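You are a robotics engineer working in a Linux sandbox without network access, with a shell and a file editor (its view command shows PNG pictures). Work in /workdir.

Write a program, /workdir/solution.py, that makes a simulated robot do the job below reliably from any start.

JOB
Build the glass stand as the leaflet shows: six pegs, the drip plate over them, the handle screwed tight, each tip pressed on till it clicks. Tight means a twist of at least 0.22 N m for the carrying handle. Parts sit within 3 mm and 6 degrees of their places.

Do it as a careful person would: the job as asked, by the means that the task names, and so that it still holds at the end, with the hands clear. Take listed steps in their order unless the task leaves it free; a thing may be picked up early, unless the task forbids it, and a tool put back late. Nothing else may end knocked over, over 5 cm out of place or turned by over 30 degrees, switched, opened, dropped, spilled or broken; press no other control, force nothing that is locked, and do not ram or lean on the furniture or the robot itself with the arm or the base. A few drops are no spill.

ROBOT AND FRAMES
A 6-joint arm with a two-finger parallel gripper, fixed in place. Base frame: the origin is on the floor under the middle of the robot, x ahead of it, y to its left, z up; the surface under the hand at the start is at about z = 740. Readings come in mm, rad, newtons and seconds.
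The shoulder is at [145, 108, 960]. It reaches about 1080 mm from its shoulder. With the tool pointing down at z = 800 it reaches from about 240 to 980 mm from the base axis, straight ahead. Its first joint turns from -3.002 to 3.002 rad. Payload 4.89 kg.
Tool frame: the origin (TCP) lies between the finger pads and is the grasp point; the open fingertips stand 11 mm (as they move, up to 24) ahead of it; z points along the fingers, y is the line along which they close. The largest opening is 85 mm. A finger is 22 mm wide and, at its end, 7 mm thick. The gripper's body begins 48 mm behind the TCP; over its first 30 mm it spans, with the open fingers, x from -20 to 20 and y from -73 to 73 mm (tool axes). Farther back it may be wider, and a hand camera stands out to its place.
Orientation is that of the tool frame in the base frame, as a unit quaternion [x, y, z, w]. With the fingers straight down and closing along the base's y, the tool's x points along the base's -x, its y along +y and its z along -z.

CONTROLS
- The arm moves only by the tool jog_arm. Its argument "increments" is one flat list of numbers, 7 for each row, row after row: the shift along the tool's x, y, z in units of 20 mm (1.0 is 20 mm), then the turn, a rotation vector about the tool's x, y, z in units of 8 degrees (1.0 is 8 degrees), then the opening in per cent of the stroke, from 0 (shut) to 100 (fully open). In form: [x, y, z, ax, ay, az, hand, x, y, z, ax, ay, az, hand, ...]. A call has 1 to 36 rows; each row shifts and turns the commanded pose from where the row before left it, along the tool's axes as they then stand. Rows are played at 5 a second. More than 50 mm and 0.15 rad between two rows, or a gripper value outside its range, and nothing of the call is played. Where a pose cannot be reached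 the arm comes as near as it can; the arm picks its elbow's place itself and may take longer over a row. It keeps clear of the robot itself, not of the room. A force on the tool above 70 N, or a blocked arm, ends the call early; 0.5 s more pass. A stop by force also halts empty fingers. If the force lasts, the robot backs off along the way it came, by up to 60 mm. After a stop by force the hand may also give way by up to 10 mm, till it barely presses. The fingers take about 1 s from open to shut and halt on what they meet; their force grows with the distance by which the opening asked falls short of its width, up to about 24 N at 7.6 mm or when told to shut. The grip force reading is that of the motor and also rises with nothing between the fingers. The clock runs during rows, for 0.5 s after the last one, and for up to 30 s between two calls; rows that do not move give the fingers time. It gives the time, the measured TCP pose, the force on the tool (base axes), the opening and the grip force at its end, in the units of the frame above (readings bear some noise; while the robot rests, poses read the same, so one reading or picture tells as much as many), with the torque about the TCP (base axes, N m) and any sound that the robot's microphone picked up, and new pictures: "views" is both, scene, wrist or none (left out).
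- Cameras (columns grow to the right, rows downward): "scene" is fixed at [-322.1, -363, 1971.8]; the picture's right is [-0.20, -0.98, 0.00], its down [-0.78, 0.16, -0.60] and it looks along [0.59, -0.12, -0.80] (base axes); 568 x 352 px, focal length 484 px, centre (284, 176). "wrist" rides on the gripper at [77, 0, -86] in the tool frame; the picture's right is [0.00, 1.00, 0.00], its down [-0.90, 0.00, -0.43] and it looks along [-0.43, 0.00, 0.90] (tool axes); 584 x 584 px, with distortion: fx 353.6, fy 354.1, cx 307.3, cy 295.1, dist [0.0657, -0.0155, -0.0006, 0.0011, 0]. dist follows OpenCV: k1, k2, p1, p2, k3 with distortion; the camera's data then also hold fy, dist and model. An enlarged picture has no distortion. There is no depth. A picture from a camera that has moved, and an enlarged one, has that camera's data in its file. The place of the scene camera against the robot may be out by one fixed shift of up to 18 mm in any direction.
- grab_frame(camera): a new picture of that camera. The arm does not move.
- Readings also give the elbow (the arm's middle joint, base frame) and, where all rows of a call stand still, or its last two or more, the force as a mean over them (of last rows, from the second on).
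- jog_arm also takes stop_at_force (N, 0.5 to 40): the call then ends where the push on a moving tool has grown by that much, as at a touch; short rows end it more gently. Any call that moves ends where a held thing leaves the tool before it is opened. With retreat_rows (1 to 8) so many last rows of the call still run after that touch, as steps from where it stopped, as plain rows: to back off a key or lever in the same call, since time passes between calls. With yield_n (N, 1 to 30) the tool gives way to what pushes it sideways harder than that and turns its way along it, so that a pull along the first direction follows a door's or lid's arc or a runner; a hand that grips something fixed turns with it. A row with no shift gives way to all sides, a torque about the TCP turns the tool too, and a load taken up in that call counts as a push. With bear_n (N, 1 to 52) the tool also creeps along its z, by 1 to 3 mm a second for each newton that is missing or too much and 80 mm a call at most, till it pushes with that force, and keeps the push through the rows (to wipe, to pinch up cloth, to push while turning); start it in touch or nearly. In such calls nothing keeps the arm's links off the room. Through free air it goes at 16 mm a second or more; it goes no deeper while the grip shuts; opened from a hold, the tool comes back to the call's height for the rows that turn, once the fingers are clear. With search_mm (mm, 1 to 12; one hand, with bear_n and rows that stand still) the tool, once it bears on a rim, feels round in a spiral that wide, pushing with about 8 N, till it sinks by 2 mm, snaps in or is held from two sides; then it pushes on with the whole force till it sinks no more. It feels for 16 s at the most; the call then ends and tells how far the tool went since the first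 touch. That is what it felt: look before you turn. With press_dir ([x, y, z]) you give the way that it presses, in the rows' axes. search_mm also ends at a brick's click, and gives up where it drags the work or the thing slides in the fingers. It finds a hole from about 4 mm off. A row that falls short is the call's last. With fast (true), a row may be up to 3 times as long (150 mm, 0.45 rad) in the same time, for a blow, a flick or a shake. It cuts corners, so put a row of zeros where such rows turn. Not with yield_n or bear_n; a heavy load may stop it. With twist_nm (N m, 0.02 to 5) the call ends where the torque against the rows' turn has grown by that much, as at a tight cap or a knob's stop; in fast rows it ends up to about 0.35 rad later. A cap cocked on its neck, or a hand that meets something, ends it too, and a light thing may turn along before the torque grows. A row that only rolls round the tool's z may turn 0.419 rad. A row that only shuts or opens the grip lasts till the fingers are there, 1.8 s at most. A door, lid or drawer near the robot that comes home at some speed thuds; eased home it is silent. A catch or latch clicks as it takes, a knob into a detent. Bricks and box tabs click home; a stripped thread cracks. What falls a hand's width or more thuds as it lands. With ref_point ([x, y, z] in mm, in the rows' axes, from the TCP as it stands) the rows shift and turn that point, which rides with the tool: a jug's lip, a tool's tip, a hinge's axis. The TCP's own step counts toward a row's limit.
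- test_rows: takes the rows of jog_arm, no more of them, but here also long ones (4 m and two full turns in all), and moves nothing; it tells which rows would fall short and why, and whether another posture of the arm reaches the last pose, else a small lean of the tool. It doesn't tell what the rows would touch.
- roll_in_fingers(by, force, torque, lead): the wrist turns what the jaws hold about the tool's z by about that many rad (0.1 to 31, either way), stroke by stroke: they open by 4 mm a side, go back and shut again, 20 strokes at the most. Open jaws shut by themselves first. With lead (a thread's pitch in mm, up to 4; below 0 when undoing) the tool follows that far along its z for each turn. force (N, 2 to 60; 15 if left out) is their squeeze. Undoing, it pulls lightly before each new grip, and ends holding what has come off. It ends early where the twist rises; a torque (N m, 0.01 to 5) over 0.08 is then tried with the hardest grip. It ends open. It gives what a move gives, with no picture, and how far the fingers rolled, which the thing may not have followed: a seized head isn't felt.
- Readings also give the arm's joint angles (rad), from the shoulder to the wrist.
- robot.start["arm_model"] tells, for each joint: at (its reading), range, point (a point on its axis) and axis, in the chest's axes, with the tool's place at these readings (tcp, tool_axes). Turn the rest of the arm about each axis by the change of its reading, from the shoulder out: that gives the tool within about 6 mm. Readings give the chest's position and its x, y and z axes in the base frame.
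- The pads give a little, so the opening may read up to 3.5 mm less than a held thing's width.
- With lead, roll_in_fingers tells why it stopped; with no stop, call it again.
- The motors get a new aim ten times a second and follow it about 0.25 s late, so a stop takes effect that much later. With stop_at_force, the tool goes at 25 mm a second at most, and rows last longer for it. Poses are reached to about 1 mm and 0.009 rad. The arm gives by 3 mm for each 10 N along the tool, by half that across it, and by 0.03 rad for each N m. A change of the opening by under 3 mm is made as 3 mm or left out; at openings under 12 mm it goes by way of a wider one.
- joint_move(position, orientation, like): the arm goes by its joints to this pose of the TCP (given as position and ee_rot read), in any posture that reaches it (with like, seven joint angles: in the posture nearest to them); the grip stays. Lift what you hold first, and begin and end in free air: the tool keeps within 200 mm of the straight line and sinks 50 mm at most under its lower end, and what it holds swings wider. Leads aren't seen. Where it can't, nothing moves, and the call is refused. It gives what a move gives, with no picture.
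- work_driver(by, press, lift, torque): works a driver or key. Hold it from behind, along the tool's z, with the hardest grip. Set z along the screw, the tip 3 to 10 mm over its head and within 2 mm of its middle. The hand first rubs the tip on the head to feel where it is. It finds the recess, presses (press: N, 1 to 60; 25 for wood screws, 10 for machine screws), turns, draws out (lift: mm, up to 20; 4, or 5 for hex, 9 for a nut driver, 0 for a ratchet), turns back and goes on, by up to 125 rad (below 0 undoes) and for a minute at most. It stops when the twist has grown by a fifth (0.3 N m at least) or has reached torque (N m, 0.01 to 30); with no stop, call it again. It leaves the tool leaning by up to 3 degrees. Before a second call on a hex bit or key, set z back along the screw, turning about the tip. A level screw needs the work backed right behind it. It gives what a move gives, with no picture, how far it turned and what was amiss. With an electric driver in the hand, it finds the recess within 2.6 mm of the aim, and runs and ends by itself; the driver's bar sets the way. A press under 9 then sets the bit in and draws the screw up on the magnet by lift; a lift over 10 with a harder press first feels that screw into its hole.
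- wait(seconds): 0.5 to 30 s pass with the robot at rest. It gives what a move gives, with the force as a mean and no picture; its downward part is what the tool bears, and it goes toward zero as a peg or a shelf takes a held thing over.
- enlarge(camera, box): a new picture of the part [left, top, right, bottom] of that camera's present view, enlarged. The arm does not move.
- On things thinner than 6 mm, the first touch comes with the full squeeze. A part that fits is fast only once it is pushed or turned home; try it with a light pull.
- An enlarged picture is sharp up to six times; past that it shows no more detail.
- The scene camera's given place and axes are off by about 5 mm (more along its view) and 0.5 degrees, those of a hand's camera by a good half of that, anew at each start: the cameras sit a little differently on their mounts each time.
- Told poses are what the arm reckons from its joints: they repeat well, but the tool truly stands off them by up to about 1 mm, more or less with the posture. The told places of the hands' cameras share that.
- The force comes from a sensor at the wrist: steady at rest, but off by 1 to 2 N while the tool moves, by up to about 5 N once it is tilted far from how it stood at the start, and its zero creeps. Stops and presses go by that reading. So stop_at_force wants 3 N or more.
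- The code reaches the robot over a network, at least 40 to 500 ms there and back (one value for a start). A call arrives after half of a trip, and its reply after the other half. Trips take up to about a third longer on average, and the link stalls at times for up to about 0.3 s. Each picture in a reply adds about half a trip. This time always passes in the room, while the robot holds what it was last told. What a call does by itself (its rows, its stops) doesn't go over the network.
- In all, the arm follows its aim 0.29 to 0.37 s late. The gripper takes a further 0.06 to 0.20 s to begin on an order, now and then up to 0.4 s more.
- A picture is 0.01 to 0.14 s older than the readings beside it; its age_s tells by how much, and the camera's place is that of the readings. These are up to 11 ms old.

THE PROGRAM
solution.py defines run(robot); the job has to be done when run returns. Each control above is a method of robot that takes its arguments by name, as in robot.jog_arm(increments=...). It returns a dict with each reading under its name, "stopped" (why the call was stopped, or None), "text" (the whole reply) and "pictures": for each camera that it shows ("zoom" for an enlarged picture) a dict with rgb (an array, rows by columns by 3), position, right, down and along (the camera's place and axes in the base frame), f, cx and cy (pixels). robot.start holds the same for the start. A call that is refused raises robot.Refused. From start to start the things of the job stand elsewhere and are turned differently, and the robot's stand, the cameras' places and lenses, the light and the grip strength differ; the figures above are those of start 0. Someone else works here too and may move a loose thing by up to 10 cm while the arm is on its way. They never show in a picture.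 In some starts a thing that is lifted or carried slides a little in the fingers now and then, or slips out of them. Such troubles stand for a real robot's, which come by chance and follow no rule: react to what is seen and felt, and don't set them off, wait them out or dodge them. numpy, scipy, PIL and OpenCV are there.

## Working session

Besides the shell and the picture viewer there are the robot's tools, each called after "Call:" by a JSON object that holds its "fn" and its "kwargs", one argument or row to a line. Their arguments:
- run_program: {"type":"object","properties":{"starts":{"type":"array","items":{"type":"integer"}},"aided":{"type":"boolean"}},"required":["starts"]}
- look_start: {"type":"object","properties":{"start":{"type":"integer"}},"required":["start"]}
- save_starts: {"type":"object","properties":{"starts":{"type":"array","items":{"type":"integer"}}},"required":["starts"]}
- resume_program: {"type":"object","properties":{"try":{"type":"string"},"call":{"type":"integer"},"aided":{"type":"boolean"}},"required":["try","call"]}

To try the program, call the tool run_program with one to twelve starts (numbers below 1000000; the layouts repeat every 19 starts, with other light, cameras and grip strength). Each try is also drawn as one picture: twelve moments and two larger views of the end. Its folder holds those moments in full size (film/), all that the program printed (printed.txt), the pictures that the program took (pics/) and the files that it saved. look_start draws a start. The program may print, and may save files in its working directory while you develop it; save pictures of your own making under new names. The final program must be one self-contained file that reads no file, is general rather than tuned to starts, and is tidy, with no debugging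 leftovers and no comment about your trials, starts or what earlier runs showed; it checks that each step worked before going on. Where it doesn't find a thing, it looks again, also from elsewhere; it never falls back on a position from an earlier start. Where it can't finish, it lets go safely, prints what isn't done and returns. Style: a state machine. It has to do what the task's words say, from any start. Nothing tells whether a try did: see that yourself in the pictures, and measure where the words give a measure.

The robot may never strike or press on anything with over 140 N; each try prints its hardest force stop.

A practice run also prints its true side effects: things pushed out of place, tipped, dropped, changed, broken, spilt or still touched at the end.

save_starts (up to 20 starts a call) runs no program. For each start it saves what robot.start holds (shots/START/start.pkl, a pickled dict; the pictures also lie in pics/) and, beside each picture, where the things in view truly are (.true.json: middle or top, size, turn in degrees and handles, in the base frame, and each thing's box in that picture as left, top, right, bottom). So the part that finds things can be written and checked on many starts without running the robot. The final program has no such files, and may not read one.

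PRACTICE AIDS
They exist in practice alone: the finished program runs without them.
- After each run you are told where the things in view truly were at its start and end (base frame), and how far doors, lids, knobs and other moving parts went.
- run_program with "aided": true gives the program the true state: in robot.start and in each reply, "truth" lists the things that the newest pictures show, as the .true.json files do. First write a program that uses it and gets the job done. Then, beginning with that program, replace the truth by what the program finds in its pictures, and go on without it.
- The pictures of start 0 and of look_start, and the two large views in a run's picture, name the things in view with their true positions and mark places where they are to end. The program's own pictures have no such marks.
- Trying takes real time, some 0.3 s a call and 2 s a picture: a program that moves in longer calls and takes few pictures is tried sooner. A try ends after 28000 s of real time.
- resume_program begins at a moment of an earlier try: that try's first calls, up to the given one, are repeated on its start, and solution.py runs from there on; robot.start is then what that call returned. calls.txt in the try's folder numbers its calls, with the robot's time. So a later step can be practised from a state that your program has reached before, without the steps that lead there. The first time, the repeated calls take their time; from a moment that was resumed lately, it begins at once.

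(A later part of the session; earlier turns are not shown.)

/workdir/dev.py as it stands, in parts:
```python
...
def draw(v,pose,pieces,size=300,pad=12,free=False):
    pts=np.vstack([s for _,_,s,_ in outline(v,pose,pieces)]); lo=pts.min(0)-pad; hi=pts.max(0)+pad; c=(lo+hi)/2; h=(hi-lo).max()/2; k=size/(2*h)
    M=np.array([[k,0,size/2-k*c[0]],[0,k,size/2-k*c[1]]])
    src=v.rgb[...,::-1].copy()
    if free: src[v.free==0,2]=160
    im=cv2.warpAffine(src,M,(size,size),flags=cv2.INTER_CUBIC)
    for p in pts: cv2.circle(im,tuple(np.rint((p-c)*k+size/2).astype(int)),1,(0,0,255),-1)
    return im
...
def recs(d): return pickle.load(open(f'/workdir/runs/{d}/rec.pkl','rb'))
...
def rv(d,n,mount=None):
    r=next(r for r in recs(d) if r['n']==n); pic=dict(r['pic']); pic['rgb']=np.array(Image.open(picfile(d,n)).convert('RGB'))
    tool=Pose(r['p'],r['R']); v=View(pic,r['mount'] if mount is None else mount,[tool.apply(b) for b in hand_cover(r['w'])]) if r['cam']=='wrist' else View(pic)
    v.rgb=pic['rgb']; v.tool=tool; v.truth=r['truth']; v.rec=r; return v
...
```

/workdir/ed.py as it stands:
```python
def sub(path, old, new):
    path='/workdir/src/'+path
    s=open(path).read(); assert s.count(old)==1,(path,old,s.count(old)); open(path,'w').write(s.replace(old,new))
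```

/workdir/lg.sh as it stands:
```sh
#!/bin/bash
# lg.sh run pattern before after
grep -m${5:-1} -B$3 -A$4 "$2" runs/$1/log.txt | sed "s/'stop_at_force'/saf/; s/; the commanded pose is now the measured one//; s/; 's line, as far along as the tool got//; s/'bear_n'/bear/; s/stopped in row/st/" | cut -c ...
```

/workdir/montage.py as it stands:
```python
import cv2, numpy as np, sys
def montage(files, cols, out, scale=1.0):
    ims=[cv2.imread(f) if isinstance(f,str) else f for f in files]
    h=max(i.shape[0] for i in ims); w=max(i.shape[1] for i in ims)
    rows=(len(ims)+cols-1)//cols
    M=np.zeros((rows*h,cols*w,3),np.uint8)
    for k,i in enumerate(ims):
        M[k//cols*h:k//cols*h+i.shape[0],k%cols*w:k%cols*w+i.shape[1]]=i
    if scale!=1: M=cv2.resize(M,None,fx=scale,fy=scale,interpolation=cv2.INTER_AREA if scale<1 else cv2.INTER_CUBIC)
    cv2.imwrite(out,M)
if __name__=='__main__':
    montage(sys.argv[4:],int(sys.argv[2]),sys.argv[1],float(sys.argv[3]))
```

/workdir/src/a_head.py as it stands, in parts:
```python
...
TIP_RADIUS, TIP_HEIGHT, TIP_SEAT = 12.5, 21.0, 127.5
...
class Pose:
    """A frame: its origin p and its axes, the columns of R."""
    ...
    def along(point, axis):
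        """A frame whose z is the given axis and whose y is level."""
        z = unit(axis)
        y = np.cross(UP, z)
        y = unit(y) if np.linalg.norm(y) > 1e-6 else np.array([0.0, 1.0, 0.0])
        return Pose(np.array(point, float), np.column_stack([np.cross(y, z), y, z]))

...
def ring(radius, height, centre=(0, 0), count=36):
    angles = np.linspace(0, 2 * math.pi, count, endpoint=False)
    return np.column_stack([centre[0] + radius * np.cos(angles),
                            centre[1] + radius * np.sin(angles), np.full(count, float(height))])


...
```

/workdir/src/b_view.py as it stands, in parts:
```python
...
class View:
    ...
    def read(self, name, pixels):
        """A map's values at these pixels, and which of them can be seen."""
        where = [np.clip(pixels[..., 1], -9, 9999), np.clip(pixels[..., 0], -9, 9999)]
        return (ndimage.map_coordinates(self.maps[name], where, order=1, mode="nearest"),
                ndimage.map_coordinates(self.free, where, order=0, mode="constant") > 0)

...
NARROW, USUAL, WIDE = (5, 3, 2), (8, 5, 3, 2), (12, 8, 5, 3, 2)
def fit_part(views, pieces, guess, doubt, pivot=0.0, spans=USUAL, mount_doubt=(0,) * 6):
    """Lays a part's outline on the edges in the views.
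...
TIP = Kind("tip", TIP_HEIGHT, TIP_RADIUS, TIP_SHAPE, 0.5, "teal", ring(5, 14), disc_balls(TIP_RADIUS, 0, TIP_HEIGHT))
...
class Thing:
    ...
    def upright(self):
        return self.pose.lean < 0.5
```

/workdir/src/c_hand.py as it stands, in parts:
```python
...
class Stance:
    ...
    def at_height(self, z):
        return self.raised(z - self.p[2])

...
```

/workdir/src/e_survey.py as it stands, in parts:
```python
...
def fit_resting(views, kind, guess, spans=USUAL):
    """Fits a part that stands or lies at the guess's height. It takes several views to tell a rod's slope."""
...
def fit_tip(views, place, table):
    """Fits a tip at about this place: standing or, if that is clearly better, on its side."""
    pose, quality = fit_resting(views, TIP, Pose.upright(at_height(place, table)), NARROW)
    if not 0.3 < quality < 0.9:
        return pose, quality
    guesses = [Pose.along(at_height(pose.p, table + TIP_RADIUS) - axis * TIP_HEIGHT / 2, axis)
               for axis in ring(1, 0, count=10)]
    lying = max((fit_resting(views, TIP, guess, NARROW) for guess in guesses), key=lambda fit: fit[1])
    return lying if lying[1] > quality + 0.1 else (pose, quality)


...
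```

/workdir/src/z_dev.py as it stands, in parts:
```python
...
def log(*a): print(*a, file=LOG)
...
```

```bash
cd /workdir && cat src/b_view.py
```

```text
# ---------------------------------------------------------------- pictures

class View:
    """A picture with its camera, and maps of what its pixels look like."""

    def __init__(self, picture, mount=None, hidden=()):
        axes = np.array([picture["right"], picture["down"], picture["along"]], float).T
        u, _, vt = np.linalg.svd(axes)
        self.told = Pose(np.array(picture["position"], float), u @ vt)
        self.remount(np.zeros(6) if mount is None else mount)
        self.focal = np.array([picture["f"], picture.get("fy", picture["f"])], float)
        self.centre = np.array([picture["cx"], picture["cy"]], float) - 0.5
        self.dist = np.array(picture.get("dist", np.zeros(5)), float)

        rgb = cv2.GaussianBlur(np.asarray(picture["rgb"], np.float32), (0, 0), 0.7) + 6
        red, green, blue = np.moveaxis(rgb, 2, 0)
        self.free = np.ones(red.shape, np.uint8)
        for body in hidden:
            self.hide(body)
        warm, cool, light = np.log(red / blue), np.log(green / red), rgb.mean(2)
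        wood = (warm > 0.4) & (cool > -0.55) & (light > 45) & (self.free > 0)
        if wood.sum() < 2000:
            wood = (warm >= np.percentile(warm, 99))
        light = light / np.median(light[wood])
        pale = np.median(warm[wood]) - warm
        cool = cool - np.median(cool[wood])
        foreign = np.clip((pale - 0.22) / 0.25, 0, 1)
        teal = np.clip((cool - 0.62) / 0.3, 0, 1)
        self.maps = {
            "light": light,
            "pale": pale * np.minimum(light, 1),
            "green": (green - red) / np.median(red[wood] - green[wood] + 8),
            "foreign": foreign,
            "teal": teal,
            "dark": foreign * (1 - teal) * np.clip((1.0 - light) / 0.2, 0, 1),
            "black": foreign * (1 - teal) * np.clip((0.8 - light) / 0.15, 0, 1),
            "white": foreign * np.clip((light - 1.15) / 0.2, 0, 1),
            "grey": foreign * (1 - teal),
        }

    def copy(self):
        """The same view with a mask of its own."""
        twin = copy.copy(self)
        twin.free = self.free.copy()
        return twin

    def remount(self, mount):
        self.mount = mount
        self.camera = self.told.nudged(mount)

    def hide(self, body):
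        """Marks the pixels that a convex body covers as unusable."""
        local = self.camera.inverse().apply(body)
        local[:, 2] = np.maximum(local[:, 2], 5)
        pixels = local[:, :2] / local[:, 2:] * self.focal + self.centre
        cv2.fillConvexPoly(self.free, cv2.convexHull(np.rint(pixels).astype(np.int32)), 0)

    def hide_part(self, kind, pose):
        for piece in kind.shape:
            if piece.solid:
                self.hide(pose.apply((piece.points[:, None] + 2 * CORNERS).reshape(-1, 3)))

    def project(self, points):
        local = (np.asarray(points, float) - self.camera.p) @ self.camera.R
        depth = np.maximum(local[..., 2], 1e-3)
        x, y = local[..., 0] / depth, local[..., 1] / depth
        k1, k2, p1, p2, k3 = self.dist
        r2 = np.minimum(x * x + y * y, 2.0)
        gain = 1 + r2 * (k1 + r2 * (k2 + r2 * k3))
        return np.stack([x * gain + 2 * p1 * x * y + p2 * (r2 + 2 * x * x),
                         y * gain + p1 * (r2 + 2 * y * y) + 2 * p2 * x * y], -1) * self.focal + self.centre

    def read(self, name, pixels):
        """A map's values at these pixels, and which of them can be seen."""
        where = [np.clip(pixels[..., 1], -9, 9999), np.clip(pixels[..., 0], -9, 9999)]
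        return (ndimage.map_coordinates(self.maps[name], where, order=1, mode="nearest"),
                ndimage.map_coordinates(self.free, where, order=0, mode="constant") > 0)

    def sample(self, name, points):
        return self.read(name, self.project(points))


def share(views, name, points, otherwise=math.nan):
    """The mean of a map over those of the points that are seen, unless few of them are."""
    values, seen = (np.concatenate(part) for part in zip(*(view.sample(name, points) for view in views)))
    return float(values[seen].mean()) if seen.sum() >= 0.3 * len(points) else otherwise


@dataclass
class Piece:
    """A convex piece of a part, or a mark on it, and the maps that show its outline.

    sense says whether they fall (+1), rise (-1) or merely change (0) on the way out, and rough
    how far the true outline may stray from this one.
    """
    points: np.ndarray
    feature: str
    sense: int
    count: int = 32
    rough: float = 0.0
    solid: bool = True


def mark(points, feature, sense, count):
    return Piece(points, feature, sense, count, solid=False)


def outline(view, pose, pieces):
    """For each piece, points on its visible outline: in the part's frame, in the picture, and their normals."""
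    hulls = []
    for piece in pieces:
        pixels = view.project(pose.apply(piece.points)).astype(np.float32)
        order = cv2.convexHull(pixels, returnPoints=False).ravel()
        if len(order) >= 3:
            hulls.append((piece, pixels[order], piece.points[order]))
    for piece, pixels, points in hulls:
        sides = np.roll(pixels, -1, 0) - pixels
        lengths = np.linalg.norm(sides, axis=1) + 1e-9
        ends = np.cumsum(lengths)
        stops = (np.arange(piece.count) + 0.5) * ends[-1] / piece.count
        side = np.searchsorted(ends, stops)
        part = (1 - (ends[side] - stops) / lengths[side])[:, None]
        local = points[side] * (1 - part) + np.roll(points, -1, 0)[side] * part
        normals = sides[side, ::-1] * [1, -1] / lengths[side, None]
        spots = view.project(pose.apply(local))
        bare = np.ones(piece.count, bool)
        for other, cover, _ in hulls:
            if other is not piece and other.solid and piece.solid:
                bare &= [cv2.pointPolygonTest(cover, tuple(spot), True) < -1.5 for spot in spots]
        yield piece, local[bare], spots[bare], normals[bare]


def find_edges(view, piece, spots, normals, span):
    """Along each normal: the offset of the best edge within span pixels, its strength, and whether it is seen."""
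    offsets = np.arange(-span - 1.5, span + 1.51, 0.5)
    pixels = spots[:, None] + offsets[None, :, None] * normals[:, None]
    slope = 0
    for name in piece.feature.split("+"):
        values, seen = view.read(name, pixels)
        fall = (values[:, :-4] - values[:, 4:]) / 2
        slope = slope + (fall * piece.sense if piece.sense else np.abs(fall))
    offsets = offsets[2:-2]
    best = 1 + np.argmax((slope * np.exp(-0.5 * (offsets / (1.2 * span)) ** 2))[:, 1:-1], axis=1)
    before, peak, after = (slope[np.arange(len(best)), best + k] for k in (-1, 0, 1))
    shift = 0.25 * (before - after) / np.minimum(before - 2 * peak + after, -1e-6)
    return offsets[best] + np.clip(shift, -0.5, 0.5), peak, seen.all(axis=1)


NARROW, USUAL, WIDE = (5, 3, 2), (8, 5, 3, 2), (12, 8, 5, 3, 2)


def fit_part(views, pieces, guess, doubt, pivot=0.0, spans=USUAL, mount_doubt=(0,) * 6):
    """Lays a part's outline on the edges in the views.

    doubt says how far the guess may be off along and about each of its own axes; it turns about the
    point at height pivot. spans are the pixels within which edges are sought, round by round.
    With mount_doubt the camera's seat on the hand is fitted too and left in the views.
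    Returns the pose and the share of the outline in view that lies on edges.
    """
    doubt = np.array([*doubt, *mount_doubt], float)
    loose = doubt > 0

    def posed(x):
        change = np.zeros(12)
        change[loose] = x * doubt[loose]
        if loose[6:].any():
            for view in views:
                view.remount(change[6:])
        return guess.nudged(change[:6], UP * pivot)

    def misses(x, edges):
        pose = posed(x)
        return np.concatenate([((view.project(pose.apply(local)) - marks) * normals).sum(1)
                               for view, local, marks, normals, *_ in edges])

    x = np.zeros(loose.sum())
    for span in spans:
        edges = []
        for view in views:
            found = []
            for piece, local, spots, normals in outline(view, posed(x), pieces):
                stray = piece.rough * view.focal[0] / np.linalg.norm(guess.apply(piece.points[0]) - view.camera.p)
                offset, strength, seen = find_edges(view, piece, spots, normals, span + stray)
                marks = spots + offset[:, None] * normals
                found.append([a[seen] for a in (local, marks, normals, strength, np.full(len(seen), stray))])
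            if found:
                edges.append((view, *(np.concatenate(column) for column in zip(*found))))
        if sum(len(edge[1]) for edge in edges) < 12:
            return guess, 0.0
        strength, stray = (np.concatenate([edge[k] for edge in edges]) for k in (4, 5))
        weight, scale = np.clip(strength / 0.06, 0, 1), max(0.6, span / 4) + stray / 2

        def cost(x):
            miss = misses(x, edges) / scale
            return np.concatenate([weight * miss / (1 + miss ** 2) ** 0.4, x])

        x = least_squares(cost, x, max_nfev=15).x
    return posed(x), float(np.mean((np.abs(misses(x, edges)) < 1.2 + stray) & (weight > 0.4)))


BASE_SHAPE = [Piece(lathe((BASE_RADIUS - 0.3, 0), (BASE_RADIUS - 0.3, BASE_HEIGHT - 1), count=120), "pale", 1, 100),
              mark(ring(16.1, PLATE_SEAT), "light", 1, 40)] + [
    mark(ring(5.6, BASE_HEIGHT - 2, hole), "light", -1, 16) for hole in HOLES]
PLATE_SHAPE = [Piece(lathe((PLATE_RADIUS - 1, 0), (PLATE_RADIUS, 8), count=120), "pale+light", 1, 60),
               mark(ring(4.3, PLATE_HEIGHT), "light", -1, 20)] + [
    mark(ring(5.9, PLATE_FLOOR, hole), "light", -1, 20) for hole in HOLES]
PEG_SHAPE = [Piece(lathe((8.9, PEG_SPIGOT), (8.9, PEG_COLLAR)), "pale+light", 0, 36),
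             Piece(lathe((4.9, PEG_COLLAR), (4.9, PEG_LENGTH - 8), (2.8, PEG_LENGTH)), "pale+light", 0, 36),
             mark(ring(2.9, PEG_LENGTH), "pale+light", 0, 24)]
HANDLE_SHAPE = [Piece(lathe((16, 1.5), (16, 4), (SHAFT_RADIUS, 14)), "pale+light", 0, 32),
                Piece(lathe((6.5, 20), (6.5, 128)), "pale+light", 0, 24, rough=0.5),
                Piece(lathe((15.5, 128), (KNOB_RADIUS, 130.5), (KNOB_RADIUS, 148.5), (15.5, HANDLE_LENGTH)),
                      "light", -1, 64, rough=0.9)]
TIP_SHAPE = [Piece(lathe((10.5, 0), (12.45, 2), (12.45, 13.4), (11.85, 16.5), (10, 19.1), (7.4, 21), (4.3, 21.5)),
                   "green+light", 0, 48)]


def rod_balls(radius, low, high):
    """Balls (x, y, z, radius) that fill an upright rod."""
    heights = np.linspace(low + radius, high - radius, max(1, round((high - low) / radius / 1.5)))
    return np.array([(0, 0, z, radius) for z in heights], float)


def disc_balls(radius, low, high):
    """Balls that fill a level disc."""
    size = (high - low) / 2
    pitch = max(1.3 * size, 9)
    circles = np.linspace(0, radius - size, 1 + math.ceil((radius - size) / pitch))
    middles = np.vstack([ring(r, low + size, count=1 + int(2 * math.pi * r / pitch)) for r in circles])
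    return np.column_stack([middles, np.full(len(middles), size)])


def moved(balls, pose):
    return np.column_stack([pose.apply(balls[:, :3]), balls[:, 3]])


@dataclass(eq=False)
class Kind:
    """A kind of part. Its frame has z along its axis and the origin at its foot.

    It is known by its outline, of which at least least_fit must show, and by the look of a patch on it.
    """
    name: str
    length: float
    radius: float
    shape: list
    least_fit: float
    look: str
    patch: np.ndarray
    balls: np.ndarray

    def likeness(self, views, pose):
        """How much the patch of a part in this pose looks as it should; nan if it is hidden."""
        return share(views, self.look, pose.apply(self.patch))


BASE = Kind("base", BASE_HEIGHT, BASE_RADIUS, BASE_SHAPE, 0.5, "dark", ring(55, BASE_HEIGHT - 2),
            np.vstack([disc_balls(BASE_RADIUS, 0, BASE_HEIGHT), rod_balls(4, BASE_HEIGHT, STUD_HEIGHT)]))
PEG = Kind("peg", PEG_LENGTH, 9, PEG_SHAPE, 0.52, "grey", ring(7, PEG_COLLAR),
           np.vstack([rod_balls(PEG_RADIUS, 0, PEG_LENGTH), disc_balls(9, PEG_SPIGOT - 1, PEG_COLLAR + 1)]))
PLATE = Kind("drip plate", PLATE_HEIGHT, PLATE_RADIUS, PLATE_SHAPE, 0.5, "white", ring(55, PLATE_FLOOR),
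             np.vstack([disc_balls(PLATE_RADIUS, 0, 8), disc_balls(HUB_RADIUS, 8, PLATE_HEIGHT)]))
HANDLE = Kind("handle", HANDLE_LENGTH, 17, HANDLE_SHAPE, 0.4, "dark", ring(6, KNOB_MIDDLE),
              np.vstack([disc_balls(16, 0, 8), rod_balls(SHAFT_RADIUS, 4, 130), disc_balls(19, 127, HANDLE_LENGTH)]))
TIP = Kind("tip", TIP_HEIGHT, TIP_RADIUS, TIP_SHAPE, 0.5, "teal", ring(5, 14), disc_balls(TIP_RADIUS, 0, TIP_HEIGHT))


@dataclass(eq=False)
class Thing:
    kind: Kind
    pose: Pose

    @property
    def balls(self):
        return moved(self.kind.balls, self.pose)

    @property
    def middle(self):
        return self.pose.at(self.kind.length / 2)

    @property
    def upright(self):
        return self.pose.lean < 0.5
```

```bash
cd /workdir && cat > t82.py <<'EOF'
from dev import *
d='031_start207'
R=recs(d); print([(r['n'],r['state']) for r in R if r['state'] in('survey',)])
ns=[r['n'] for r in R if r['state']=='survey'][:4]
vs=[rv(d,n) for n in ns]; table=739.46
place=np.array([621,-243,0.])
up,q=fit_resting(vs,TIP,Pose.upright(at_height(place,table)),NARROW); print(up.p,q)
ly,q2=fit_tip(vs,place,table); print(ly.p,ly.axis,q2)
ims=[]
for pose in (up,ly):
    for v in vs+[rv(d,340)]:
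        try: ims.append(draw(v,pose,TIP.shape,size=240))
        except Exception as e: ims.append(np.zeros((240,240,3),np.uint8))
cv2.imwrite('/tmp/a.png',np.vstack([np.hstack(ims[:5]),np.hstack(ims[5:])]))
for v in vs: print(fit_resting([v],TIP,up,NARROW)[1],fit_resting([v],TIP,ly,NARROW)[1])
EOF
python3 t82.py
```

```text
[(33, 'survey'), (36, 'survey'), (39, 'survey'), (42, 'survey'), (136, 'survey'), (139, 'survey'), (142, 'survey'), (145, 'survey'), (165, 'survey'), (168, 'survey'), (171, 'survey'), (174, 'survey'), (244, 'survey'), (247, 'survey'), (250, 'survey'), (253, 'survey'), (499, 'survey'), (502, 'survey'), (505, 'survey'), (508, 'survey'), (547, 'survey'), (550, 'survey'), (553, 'survey'), (556, 'survey')]
[ 621.18 -241.97  739.46] 0.712707182320442
[ 626.16 -234.55  751.96] [-0.53 -0.85  0.  ] 0.9226519337016574
1.0 0.7083333333333334
1.0 0.9791666666666666
1.0 1.0
1.0 1.0
```

View /tmp/a.png

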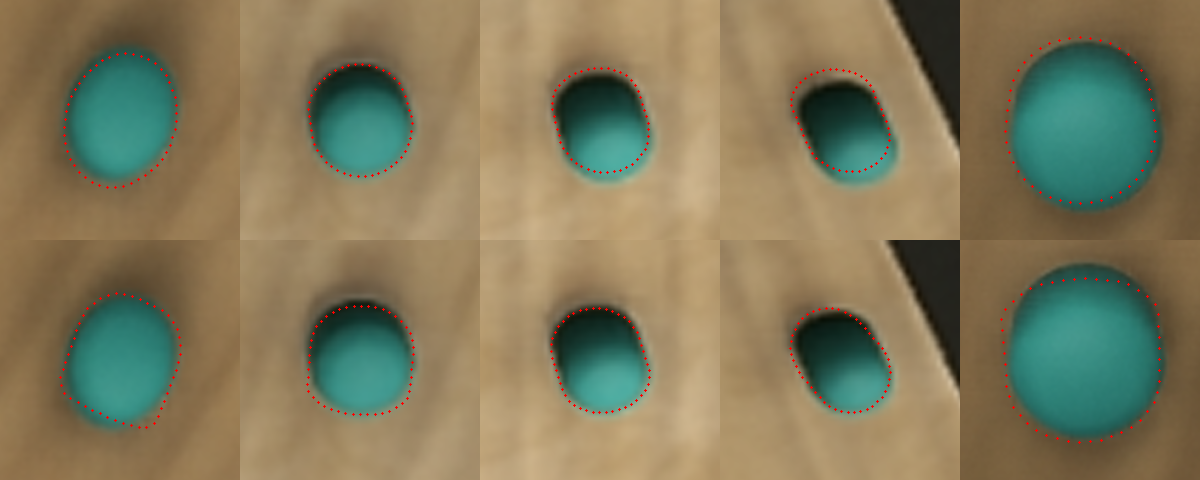

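```bash
cd /workdir && grep -h "  table" runs/031_*/log.txt | cut -c1-200; grep -l "'tip', [-0-9]*, [-0-9]*, [0-9]*, 90" runs/*/log.txt; cat t68.py
```

```text
  table 740.16 base [ 529.55 -500.53  740.16]  mount [ 0.26  1.62 -1.28] [0.   3.15 0.84]
  table 739.56 base [ 564.44 -464.31  739.56]  mount [ 1.06 -2.8  -2.45] [-3.66  3.26  0.36]
  table 739.56 base [ 564.84 -394.09  739.56]  mount [-0.6  -0.33  7.7 ] [-5.15  2.4   0.7 ]
  table 739.46 base [ 599.85 -428.33  739.46]  mount [-0.85  2.16  0.27] [-10.17   0.89  -1.62]
  table 739.76 base [ 458.78 -429.87  739.76]  mount [ 0.39 -1.51 -8.39] [3.18 2.7  1.04]
  table 739.36 base [ 493.4  -464.95  739.36]  mount [ 1.77  0.53 -0.63] [-1.85 -4.45  0.47]
  table 739.46 base [ 529.29 -431.17  739.46]  mount [-4.66 -5.03  2.13] [-2.32  0.47  4.14]
  table 739.86 base [ 563.73 -465.19  739.86]  mount [ 0.5  -0.4  -3.85] [-4.48 -0.56 -3.72]
  table 739.66 base [ 564.06 -465.48  739.66]  mount [-1.4  -0.68  2.86] [ 1.02 -1.26 -0.63]
  table 739.76 base [ 529.9  -500.5   739.76]  mount [-1.47  3.47 -5.56] [-3.07  0.72  5.53]
  table 739.36 base [ 563.94 -465.44  739.36]  mount [ 0.57 -1.59 -0.69] [-5.28 -0.51  0.81]
  table 739.76 base [ 494.89 -536.4   739.76]  mount [-1.61 -0.2   6.71] [-1.66 -3.22 -3.89]
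runs/024_start150/log.txt
runs/024_start151/log.txt
runs/031_start207/log.txt
# margins of the survey's thresholds
from t55 import *
import dev, collections
from multiprocessing import Pool
M=[]; CUR={}
_bf=dev.best_fits
def bf(kind,fits):
    out=_bf(kind,fits)
    for t in out: M.append((kind.name+' q true',next(q for p,q in fits if p is t.pose),CUR['d']))
    for p,q in fits:
        if all(apart(Thing(kind,p).middle,t.middle)>18 for t in out): M.append((kind.name+' q FALSE',q,CUR['d']))
    if kind is HANDLE:
        for t in out:
            M.append(('handle likeness',HANDLE.likeness(CUR['vs'],t.pose),CUR['d']))
            if not t.upright: M.append(('shaft',shaft_score(CUR['vs'],t.pose),CUR['d']))
    for t in out:
        S=[s for xy,s in CUR['peaks'] if apart(xy,t.pose.at(KNOB_MIDDLE) if kind is HANDLE else t.middle)<10]
        M.append((kind.name+' peak',max(S,default=-1),CUR['d']))
    CUR['peaks']=[]
    return out
dev.best_fits=bf
_pk=Grid.peaks
def pk(self,score,*a):
    r=_pk(self,score,*a)
    CUR['peaks']+=[(xy,float(np.nanmax(score[self.distance(xy)<.1]))) for xy in r]
    return r
Grid.peaks=pk
_fp=dev.fit_part
def fp(views,pieces,guess,doubt,*a,**k):
    r=_fp(views,pieces,guess,doubt,*a,**k)
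    if pieces is PLATE.shape and CUR.get('on'): M.append(('plate q',r[1],CUR['d'])); M.append(('plate peak',CUR['peaks'][0][1],CUR['d'])); CUR['peaks']=[]
    if doubt==(3,3,0,0,0,.03): M.append(('stand q'+CUR.get('tag',''),r[1],CUR['d']))
    if doubt==(1,1,0,.01,.01,0): CUR['hp'].append((r[1],apart(r[0].p,guess.p)))
    return r
dev.fit_part=fp
def one(d):
    M.clear(); CUR.update(d=d[4:],peaks=[],on=False); txt=open(f'runs/{d}/log.txt').read().split('\n'); pics=[]
    for l in txt:
        if l.startswith('=='): pics=[]
        m=re.match(r'  #(\d+) pic',l)
        if m: pics.append(int(m.group(1)))
        m=re.search(r'table ([\d.]+) base \[(.*?)\]',l)
        if m:
            b=Bench(); b.table=float(m.group(1)); p=np.array(m.group(2).split(),float)
            b.base=find_wheel([rv(d,pics[-1])],Grid(p,200,3),b.table,BASE); b.base.p=p; CUR['on']=True
        if l.startswith('  fitted'):
            fit=eval(l[l.index('{'):l.index('}')+1]); loose=eval(l[l.index('loose')+6:l.index('missing')]); vs=CUR['vs']=[rv(d,n) for n in pics]
            CUR['hp']=[]; b.inspect(vs); CUR['tag']=' true'; b.follow_stand(vs,3); keep=b.base
            CUR['tag']=' FALSE'; b.base=Pose(keep.p+40*heading(len(pics)+pics[0]),keep.R); b.follow_stand(vs,3); b.base=keep
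            for i,(q,e) in enumerate(CUR['hp']): M.append(('has_peg true' if i in b.fitted[PEG] else 'has_peg FALSE',q,d[4:]))
            CUR['peaks']=[]; b.chart(vs)
            got={k.name:len(v) for k,v in b.fitted.items()}; L=[(t.kind.name,*t.middle.round(),round(math.degrees(t.pose.lean))) for t in b.loose]
            same=lambda t,u: t[0]==u[0] and math.dist(t[1:4],u[1:4])<6 and abs(t[4]-u[4])<10
            diff=[('lost',t) for t in loose if not any(same(t,u) for u in L)]+[('new',[u[0],*map(int,u[1:])]) for u in L if not any(same(t,u) for t in loose)]
            if diff or got!={k:len(v) for k,v in fit.items()}: print(d,pics[0],diff,got)
            for k in (PLATE,HANDLE,TIP):
                for p in range(6 if k is TIP else 1):
                    if k is not HANDLE or b.fitted[PLATE]: M.append((f'inspect {k.name} '+('true' if p in b.fitted[k] else 'FALSE'),k.likeness(vs,b.seat(k,p)),d[4:]))
            M.append(('leaflet',float(b.leaflet is not None),d[4:])); M.append(('spots',len(b.free_spots),d[4:]))
    return list(M)
if __name__=='__main__':
    with Pool(2) as p: O=sum(p.map(one,[d[5:] for d in sorted(glob.glob('runs/'+sys.argv[1]))],chunksize=1),[])
    pickle.dump(O,open('/tmp/t68.pkl','wb'))
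    for k in sorted({o[0] for o in O}):
        v=sorted(((round(float(o[1]),2),o[2][5:]) for o in O if o[0]==k),reverse='FALSE' in k); print(f'{k:26}',len(v),'med',np.nanmedian([x[0] for x in v]),v[:4])
```

```bash
cd /workdir && cat > t83.py <<'EOF'
# lying vs upright tips: joint and per-view qualities
from dev import *
import re
from multiprocessing import Pool
def one(d):
    out=[]; txt=open(f'runs/{d}/log.txt').read().split('\n'); pics=[]; table=740; first=True
    for l in txt:
        if l.startswith('=='): pics=[]
        m=re.match(r'  #(\d+) pic',l)
        if m: pics.append(int(m.group(1)))
        m=re.search(r'table ([\d.]+) base',l)
        if m: table=float(m.group(1))
        if l.startswith('  fitted'):
            loose=eval(l[l.index('loose')+6:l.index('missing')]); tips=[t for t in loose if t[0]=='tip']
            if not first: tips=[t for t in tips if t[4]>45]
            first=False
            if not tips: continue
            vs=[rv(d,n) for n in pics]
            for t in tips:
                up,q=fit_resting(vs,TIP,Pose.upright([t[1],t[2],table]),NARROW)
                if q>0.9 and t[4]<45: out.append((d,pics[0],t,q,None)); continue
                G=[Pose.along(at_height(up.p,table+TIP_RADIUS)-a*TIP_HEIGHT/2,a) for a in ring(1,0,count=10)]
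                ly,q2=max((fit_resting(vs,TIP,g,NARROW) for g in G),key=lambda f:f[1])
                a=[fit_resting([v],TIP,up,NARROW)[1] for v in vs]; b=[fit_resting([v],TIP,ly,NARROW)[1] for v in vs]
                free=fit_part(vs,TIP.shape,up,(4,4,3,0,0,0),10,NARROW)
                out.append((d,pics[0],t,q,q2,np.array(a),np.array(b),round(free[1],2),round(free[0].p[2]-table,1)))
    return out
if __name__=='__main__':
    D=[d[5:] for d in sorted(glob.glob('runs/02[3-7]_*')+glob.glob('runs/03*_*'))]
    with Pool(2) as p: O=sum(p.map(one,D,chunksize=1),[])
    print(len(O),sum(o[4] is None for o in O))
    for o in O:
        if o[4] is not None: print(o[0],o[1],o[2][1:],f'{o[3]:.2f} {o[4]:.2f}',*o[5:])
EOF
time python3 t83.py
```

```text
449 411
023_start125 32 (549, -530, 750, 0) 0.88 0.84 [0.   0.   0.98 0.75] [0.   0.   0.81 0.77] 0.88 0.3
023_start129 30 (502, -729, 750, 0) 0.84 0.84 [0.   0.   1.   0.69] [0.   0.   0.88 0.83] 0.84 0.6
024_start150 403 (454, -505, 752, 90) 0.67 0.90 [0.   0.   0.79 0.96] [0.   0.   0.79 1.  ] 0.78 3.1
024_start150 437 (454, -503, 752, 90) 0.66 0.90 [0.   0.   0.79 0.88] [0.   0.   0.77 1.  ] 0.8 3.3
024_start150 464 (649, -329, 752, 90) 0.38 0.55 [0.   0.4  0.73 0.77] [0.   0.42 0.65 0.75] 0.63 6.7
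024_start150 489 (649, -330, 752, 90) 0.33 0.53 [0.   0.38 0.71 0.81] [0.   0.35 0.65 0.73] 0.5 10.3
024_start151 351 (388, -560, 752, 90) 0.69 0.92 [0.   0.   0.75 0.83] [0.  0.  0.9 1. ] 0.83 5.1
024_start151 415 (389, -559, 752, 90) 0.68 0.91 [0.   0.   0.75 0.83] [0.   0.   0.88 1.  ] 0.79 4.2
024_start151 470 (388, -559, 752, 90) 0.66 0.90 [0.   0.   0.79 0.83] [0.   0.   0.79 1.  ] 0.75 1.5
024_start153 32 (501, -605, 751, 0) 0.84 0.82 [0.   0.   1.   0.69] [0.   0.   0.9  0.69] 0.84 -0.1
024_start155 30 (593, -655, 750, 0) 0.80 0.88 [0.   0.   1.   0.67] [0.   0.   0.96 0.79] 0.84 3.3
025_start155 30 (593, -656, 750, 0) 0.82 0.81 [0.   0.   1.   0.62] [0.   0.   0.92 0.69] 0.82 2.1
025_start158 30 (474, -723, 750, 0) 0.83 0.82 [0.   0.   1.   0.69] [0.   0.   0.94 0.9 ] 0.83 0.6
025_start159 32 (461, -575, 750, 0) 0.90 0.86 [0.   0.   1.   0.79] [0.   0.   0.94 0.65] 0.9 0.4
025_start163 32 (551, -531, 750, 0) 0.79 0.75 [0.   0.   0.9  0.65] [0.   0.   0.83 0.67] 0.79 -0.8
026_start167 32 (501, -728, 751, 0) 0.85 0.86 [0.   0.   1.   0.71] [0.   0.   0.85 0.81] 0.85 -1.3
026_start172 30 (502, -606, 750, 0) 0.84 0.85 [0.   0.   1.   0.69] [0.   0.   0.9  0.75] 0.84 0.4
026_start178 30 (462, -574, 750, 0) 0.86 0.84 [0.   0.   0.98 0.79] [0.   0.   0.9  0.79] 0.86 0.4
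027_start182 31 (551, -530, 750, 0) 0.83 0.79 [0.   0.   0.96 0.65] [0.   0.   0.9  0.58] 0.83 0.5
027_start186 30 (500, -729, 750, 0) 0.85 0.81 [0.   0.   1.   0.75] [0.   0.   0.88 0.77] 0.85 0.1
027_start187 32 (366, -397, 750, 0) 0.88 0.74 [0. 1. 1. 1.] [0.   0.75 0.88 0.98] 0.85 0.1
027_start191 32 (502, -607, 750, 0) 0.84 0.83 [0.   0.   0.98 0.67] [0.   0.   0.85 0.83] 0.83 0.6
030_start193 31 (591, -653, 750, 0) 0.80 0.83 [0.   0.   1.   0.65] [0.   0.   0.94 0.71] 0.8 2.0
030_start196 33 (578, -665, 750, 0) 0.87 0.94 [0. 1. 1. 1.] [0.  0.9 0.9 1. ] 1.0 3.5
030_start196 33 (474, -723, 750, 0) 0.83 0.83 [0.   0.   1.   0.69] [0.   0.   1.   0.69] 0.83 3.0
030_start197 31 (461, -574, 750, 0) 0.88 0.90 [0.   0.   1.   0.83] [0.   0.   0.88 0.81] 0.91 1.9
030_start199 31 (382, -410, 750, 0) 0.88 0.75 [0. 1. 1. 1.] [0.   0.85 0.85 0.81] 0.88 0.9
030_start201 33 (550, -531, 749, 0) 0.85 0.81 [0.   0.   0.96 0.71] [0.   0.   0.9  0.83] 0.82 0.7
030_start203 33 (153, -526, 751, 0) 0.87 0.90 [0. 0. 0. 1.] [0.   0.   0.   0.85] 0.96 -2.9
031_start205 33 (502, -727, 750, 0) 0.85 0.82 [0.   0.   1.   0.71] [0.   0.   0.92 0.75] 0.86 1.2
031_start207 33 (621, -243, 752, 90) 0.71 0.92 [1. 1. 1. 1.] [0.71 0.98 1.   1.  ] 1.0 3.9
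031_start207 136 (620, -244, 752, 90) 0.71 0.92 [1. 1. 1. 1.] [0.75 0.96 1.   1.  ] 1.0 4.2
031_start207 165 (620, -243, 752, 90) 0.77 0.91 [1. 1. 1. 1.] [0.73 0.98 1.   1.  ] 1.0 3.9
031_start207 244 (621, -243, 752, 90) 0.74 0.91 [1. 1. 1. 1.] [0.75 0.98 1.   1.  ] 1.0 4.2
031_start207 499 (663, -206, 752, 90) 0.56 0.81 [0.67 0.92 0.92 1.  ] [1.   1.   0.81 1.  ] 0.79 5.8
031_start210 35 (501, -608, 750, 0) 0.80 0.81 [0.   0.   1.   0.69] [0.   0.   0.9  0.75] 0.83 -3.0
031_start212 33 (591, -653, 750, 0) 0.85 0.85 [0.   0.   1.   0.83] [0.   0.   0.92 0.81] 0.86 1.1
031_start215 35 (473, -725, 750, 0) 0.85 0.83 [0.   0.   1.   0.71] [0.   0.   1.   0.67] 0.85 0.6
real	0m18.049s
user	0m34.560s
sys	0m0.650s
```

```bash
cd /workdir && cat > /tmp/p4.py <<'EOF'
from ed import sub
sub('e_survey.py', '''    """Fits a tip at about this place: standing or, if that is clearly better, on its side."""
''', '''    """Fits a tip at about this place: standing or, if that is better in the views together and alone, on its side."""
    def alone(guess):
        return sum(fit_resting([view], TIP, guess, NARROW)[1] for view in views)

''')
sub('e_survey.py', '''    return lying if lying[1] > quality + 0.1 else (pose, quality)
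''', '''    return lying if lying[1] > quality + 0.1 and alone(lying[0]) > alone(pose) else (pose, quality)
''')
EOF
python3 /tmp/p4.py; awk 'length>120' src/[a-y]*.py; W=220 ./lg.sh 031_start208 "TROUBLE" 14 40 2
```

```text
  #146 pic
  fitted {'peg': [0, 1, 2, 3, 4, 5], 'drip plate': [], 'handle': [], 'tip': []} loose [('drip plate', 722, -215, 752, 0), ('handle', 551, -151, 761, 91), ('tip', 402, -778, 750, 0), ('tip', 166, -741, 750, 0), ('tip', 43
== fetch #146 [275.7] drip plate[ 722. -215.  752.]
  #148 [281.4] 2r g100  p[129.2, -583.4, 1099.8] F[0.6, 0.2, -0.1] Tz0.0 w85.0 j6 -1.902 
  #149 [287.9] 28r g71  p[721.6, -215.0, 897.8] F[-0.1, 0.0, 0.5] Tz0.0 w60.5 j6 -0.983 
  #150 pic
  fit drip plate q0.99 d[0.63 0.4  0.  ] tool[ -1.19   0.46 158.03] ax[1.94 0.47] 
  #151 [290.8] 7r g71  p[721.8, -214.7, 810.5] F[0.0, -0.2, 0.7] Tz0.01 w60.5 j6 -0.983 
  #152 [292.1] 2r g71  p[722.6, -213.8, 810.2] F[-0.6, 0.0, 0.5] Tz0.01 w60.5 j6 -0.981 
  #153 [293.5] 2r g71  p[721.7, -213.9, 811.0] F[-0.3, 0.2, 0.1] Tz0.01 w60.5 j6 -0.983 
  #154 [296.2] 9r g71 {saf: 5} p[722.1, -214.0, 768.8] F[0.1, 0.3, 0.5] Tz0.01 w60.5 j6 -0.983 
  #155 [298.2] 2r g0  p[722.1, -214.0, 768.8] F[0.1, -0.2, 0.4] Tz0.01 w36.0 j6 -0.983 
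== set_plate #155 [298.2] 
  #157 [301.0] 36r g0  p[721.8, -213.8, 873.8] F[-0.3, 0.1, -0.4] Tz-0.01 w0.0 j6 -0.981 st 8: the held thing left the tool
!! TROUBLE set_plate the arm did not get where it was sent (st 8: the held thing left the tool)
== recover #157 [301.0] 
  #158 [302.8] 2r g21  p[722.2, -214.0, 874.3] F[-0.4, -0.4, -0.1] Tz-0.01 w17.8 j6 -0.981 
  #160 [305.8] 9r g21  p[721.4, -213.7, 1099.5] F[0.2, 0.0, -0.3] Tz-0.01 w17.8 j6 -0.983 
  #162 [308.2] 6r g21  p[721.4, -213.7, 1099.4] F[0.3, 0.2, -0.2] Tz0.0 w17.8 j6 -0.983 
== survey #162 [308.2] 
  #164 [309.9] 2r g21  p[722.4, -213.7, 1099.4] F[-0.1, -0.2, -0.4] Tz-0.01 w17.8 j6 -0.981 
  #165 [313.3] 12r g100  p[565.2, -195.4, 1099.2] F[0.1, -0.3, 0.1] Tz0.0 w85.0 j6 -1.857 
  #166 pic
  #168 [317.3] 12r g100  p[467.6, -372.9, 1099.3] F[0.2, 0.5, 0.2] Tz0.0 w85.0 j6 -1.883 
  #169 pic
  #171 [321.4] 12r g100  p[316.3, -507.5, 1099.2] F[0.3, 0.1, 0.4] Tz0.0 w85.0 j6 -1.901 
  #172 pic
  #174 [325.5] 12r g100  p[128.9, -584.1, 1098.7] F[0.5, 0.2, 0.1] Tz0.01 w85.0 j6 -1.899 
  #175 pic
  fitted {'peg': [0, 1, 2, 3, 4, 5], 'drip plate': [], 'handle': [], 'tip': []} loose [('drip plate', 721, -215, 752, 0), ('handle', 551, -152, 762, 91), ('tip', 402, -778, 750, 0), ('tip', 166, -741, 750, 0), ('tip', 43
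== fetch #175 [325.5] drip plate[ 721. -215.  752.]
  #177 [330.9] 2r g100  p[129.0, -584.1, 1098.8] F[0.6, 0.2, 0.2] Tz0.0 w85.0 j6 -1.899 
  #178 [337.4] 28r g71  p[720.4, -214.1, 898.8] F[-0.2, 0.0, -0.1] Tz0.01 w60.5 j6 0.063 
  #179 pic
  fit drip plate q1.00 d[0.52 0.7  0.  ] tool[ -1.84   0.56 159.03] ax[4.4  0.79] 
  #180 [340.3] 7r g71  p[720.6, -213.9, 810.8] F[-0.3, 0.1, 0.3] Tz0.01 w60.5 j6 0.065 
  #181 [341.6] 2r g71  p[722.8, -213.8, 810.7] F[0.0, 0.0, 0.2] Tz0.01 w60.5 j6 0.066 
  #182 [343.0] 2r g71  p[721.9, -214.8, 810.8] F[0.4, 0.2, 0.1] Tz0.0 w60.5 j6 0.063 
  #183 [345.8] 9r g71 {saf: 5} p[721.4, -214.8, 768.6] F[0.6, -0.4, 0.3] Tz-0.01 w60.5 j6 0.063 
  #184 [347.7] 2r g0  p[721.4, -214.7, 768.7] F[0.4, 0.0, 0.3] Tz-0.05 w36.0 j6 0.063 
== set_plate #184 [347.7] 
  #186 [350.4] 36r g0  p[721.5, -214.9, 873.4] F[-0.3, -0.2, -0.2] Tz0.0 w0.0 j6 0.063 st 8: the held thing left the tool
!! TROUBLE set_plate the arm did not get where it was sent (st 8: the held thing left the tool)
== recover #186 [350.4] 
  #187 [352.2] 2r g21  p[721.2, -214.8, 874.0] F[-0.5, 0.0, -0.1] Tz-0.01 w17.8 j6 0.063 
  #189 [355.2] 9r g21  p[721.3, -214.5, 1099.9] F[-0.1, 0.5, 0.1] Tz-0.01 w17.8 j6 0.063 
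  #191 [357.7] 6r g21  p[721.3, -214.5, 1099.8] F[-0.1, 0.3, 0.0] Tz-0.01 w17.8 j6 0.063 
== survey #191 [357.7] 
  #193 [359.3] 2r g21  p[721.3, -214.5, 1099.8] F[0.0, 0.4, 0.0] Tz-0.02 w17.8 j6 0.063 
  #194 [365.1] 24r g100  p[565.7, -195.8, 1099.0] F[-0.4, 0.0, 0.1] Tz0.0 w85.0 j6 -1.854 
  #195 pic
  #197 [369.1] 12r g100  p[467.8, -373.3, 1099.5] F[0.2, 0.5, 0.3] Tz0.01 w85.0 j6 -1.89 
  #198 pic
  #200 [373.2] 12r g100  p[316.2, -507.6, 1099.4] F[-0.2, 0.3, -0.1] Tz0.01 w85.0 j6 -1.897 
  #201 pic
  #203 [377.3] 12r g100  p[129.0, -583.8, 1099.8] F[0.0, 0.5, -0.2] Tz0.0 w85.0 j6 -1.901 
  #204 pic
  fitted {'peg': [0, 1, 2, 3, 4, 5], 'drip plate': [], 'handle': [], 'tip': []} loose [('drip plate', 721, -215, 752, 0), ('handle', 551, -152, 761, 91), ('tip', 402, -777, 750, 0), ('tip', 166, -741, 750, 0), ('tip', 43
== fetch #204 [377.3] drip plate[ 721. -215.  752.]
  #206 [382.8] 2r g100  p[129.0, -583.8, 1099.9] F[-0.1, 0.5, -0.1] Tz-0.01 w85.0 j6 -1.901 
  #207 [389.4] 28r g71  p[721.5, -216.2, 898.5] F[0.0, -0.5, 0.2] Tz0.0 w60.5 j6 -2.03 
  #208 pic
  fit drip plate q1.00 d[ 0.94 -0.08  0.  ] tool[ -1.78  -0.01 158.73] ax[ 5.65 -0.14] 
  #209 [392.2] 7r g71  p[722.0, -216.2, 811.0] F[-0.2, 0.0, 0.7] Tz0.0 w60.5 j6 -2.03 
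  #210 [393.6] 2r g71  p[721.7, -215.4, 811.1] F[0.1, -0.1, 0.4] Tz0.0 w60.5 j6 -2.032 
  #211 [396.3] 9r g71 {saf: 5} p[721.4, -214.7, 769.0] F[0.2, 0.0, 0.2] Tz0.01 w60.5 j6 -2.032 
  #212 [398.3] 2r g0  p[721.4, -214.9, 769.0] F[0.1, 0.7, 0.2] Tz0.04 w36.0 j6 -2.032 
== set_plate #212 [398.3] 
  #214 [406.9] 36r g0  p[470.1, -420.3, 955.7] F[0.0, -0.2, -1.7] Tz-0.01 w36.0 j6 -2.347 
  #215 [409.4] 8r g0  p[458.6, -430.3, 925.2] F[-0.1, 0.1, -0.9] Tz0.01 w36.0 j6 -2.367 
  #216 pic
  fit drip plate q0.86 d[ 0.43 -0.04  0.8 ] tool[ 0.41 -0.62 28.44] ax[5.11 1.18] 
  fit drip plate q0.86 d[ 0.43 -0.04  0.8 ] tool[ 0.42 -0.62 28.44] ax[5.21 1.23] 
  fit drip plate q0.86 d[ 0.43 -0.04 -6.19] tool[ 0.42 -0.62 28.42] ax[5.46 1.24] 
  fit drip plate q0.86 d[ 0.43 -0.03  7.78] tool[ 0.41 -0.62 28.45] ax[4.79 1.17] 
  fit drip plate q0.19 d[1.93 2.4  6.29] tool[-2.27 -1.46 36.97] ax[ 4.09 -7.33] 
  fit drip plate q0.10 d[-1.75  1.88  2.23] tool[-0.75  1.93 48.02] ax[ -1.91 -29.12] 
  #217 [411.5] 2r g0  p[458.4, -429.3, 914.9] F[-0.1, 0.4, -1.3] Tz-0.01 w36.0 j6 -2.363 
  #218 [419.7] 36r g0 {saf: 5} p[458.3, -430.1, 806.6] F[-0.3, 0.1, -1.3] Tz0.0 w36.0 j6 -2.365 
  #219 [421.8] 8r g0 {saf: 5} p[458.2, -430.2, 795.1] F[-0.4, 0.0, -0.3] Tz0.01 w36.0 j6 -2.365 st 7: touch
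  #220 [423.6] 2r g71  p[458.2, -430.2, 795.1] F[-0.3, -0.2, 0.4] Tz0.0 w60.5 j6 -2.365 
== survey #220 [423.6] 
  #222 [425.6] 4r g71  p[458.2, -430.0, 869.9] F[0.1, -0.2, 0.0] Tz-0.02 w60.5 j6 -2.365 
```

```bash
cd /workdir && cat > t84.py <<'EOF'
from dev import *
d='031_start207'
ims=[cv2.resize(rv(d,n).rgb[...,::-1],(584,584)) for n in (550,553)]
cv2.imwrite('/tmp/a.png',np.hstack(ims))
EOF
python3 t84.py; sed -n 686,703p runs/031_start207/log.txt | cut -c1-200
```

```text
== set_tip #533 [988.0] 
  #535 [996.1] 36r g0  p[513.9, -405.1, 960.8] F[0.4, 0.1, 0.2] Tz0.04 w20.3 j6 2.19 
  #536 [997.2] 2r g0  p[513.7, -404.8, 953.8] F[0.0, -0.3, 0.3] Tz0.02 w20.3 j6 2.19 
  #537 pic
  fit tip q0.68 d[ 0.1  -0.    0.73] tool[-0.33  0.   25.91] ax[3.87 0.  ] 
  fit tip q0.68 d[0.09 0.01 0.72] tool[-0.34 -0.01 25.92] ax[3.87 0.  ] 
  fit tip q0.68 d[ 1.32  0.03 -4.82] tool[ 0.89 -0.03 24.46] ax[3.87 0.  ] 
  fit tip q0.73 d[-1.58  0.05  5.52] tool[-2.01 -0.05 28.11] ax[3.87 0.  ] 
  fit tip q0.41 d[ 1.32 -0.2  -1.83] tool[ 0.85  0.2  42.47] ax[3.87 0.  ] 
  fit tip q0.44 d[ 0.62 -0.16 -2.55] tool[ 0.14  0.16 50.18] ax[3.87 0.  ] 
  fit ? q0.68 d[ 0.01 -0.44  0.  ] tool[ 85.8   23.71 214.51] ax[2. 0.] 
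  #538 [999.2] 4r g0  p[513.2, -405.6, 912.7] F[0.2, 0.0, 0.0] Tz0.02 w23.6 j6 2.189 
  #539 [1001.2] 9r g0 {'stop_at_force': 5} p[513.1, -405.4, 900.1] F[0.7, -1.8, -1.8] Tz0.02 w23.9 j6 2.189 stopped in row 7: touch; 's line, as far along as the tool got
  #540 [1003.6] 8r g0  p[514.1, -405.5, 893.4] F[-1.1, -0.3, 8.5] Tz0.02 w23.9 j6 2.19 heard: snap
  #541 [1004.8] 2r g0  p[513.8, -405.2, 893.5] F[-0.4, -1.0, 0.6] Tz0.02 w23.9 j6 2.19 
  #542 [1006.3] 2r g52  p[513.8, -405.2, 893.5] F[0.2, 0.4, 0.0] Tz0.02 w43.9 j6 2.19 
== survey #542 [1006.3] 
  #544 [1007.8] 3r g52  p[513.9, -405.1, 924.2] F[0.3, 0.1, -0.1] Tz0.0 w43.9 j6 2.19 
```

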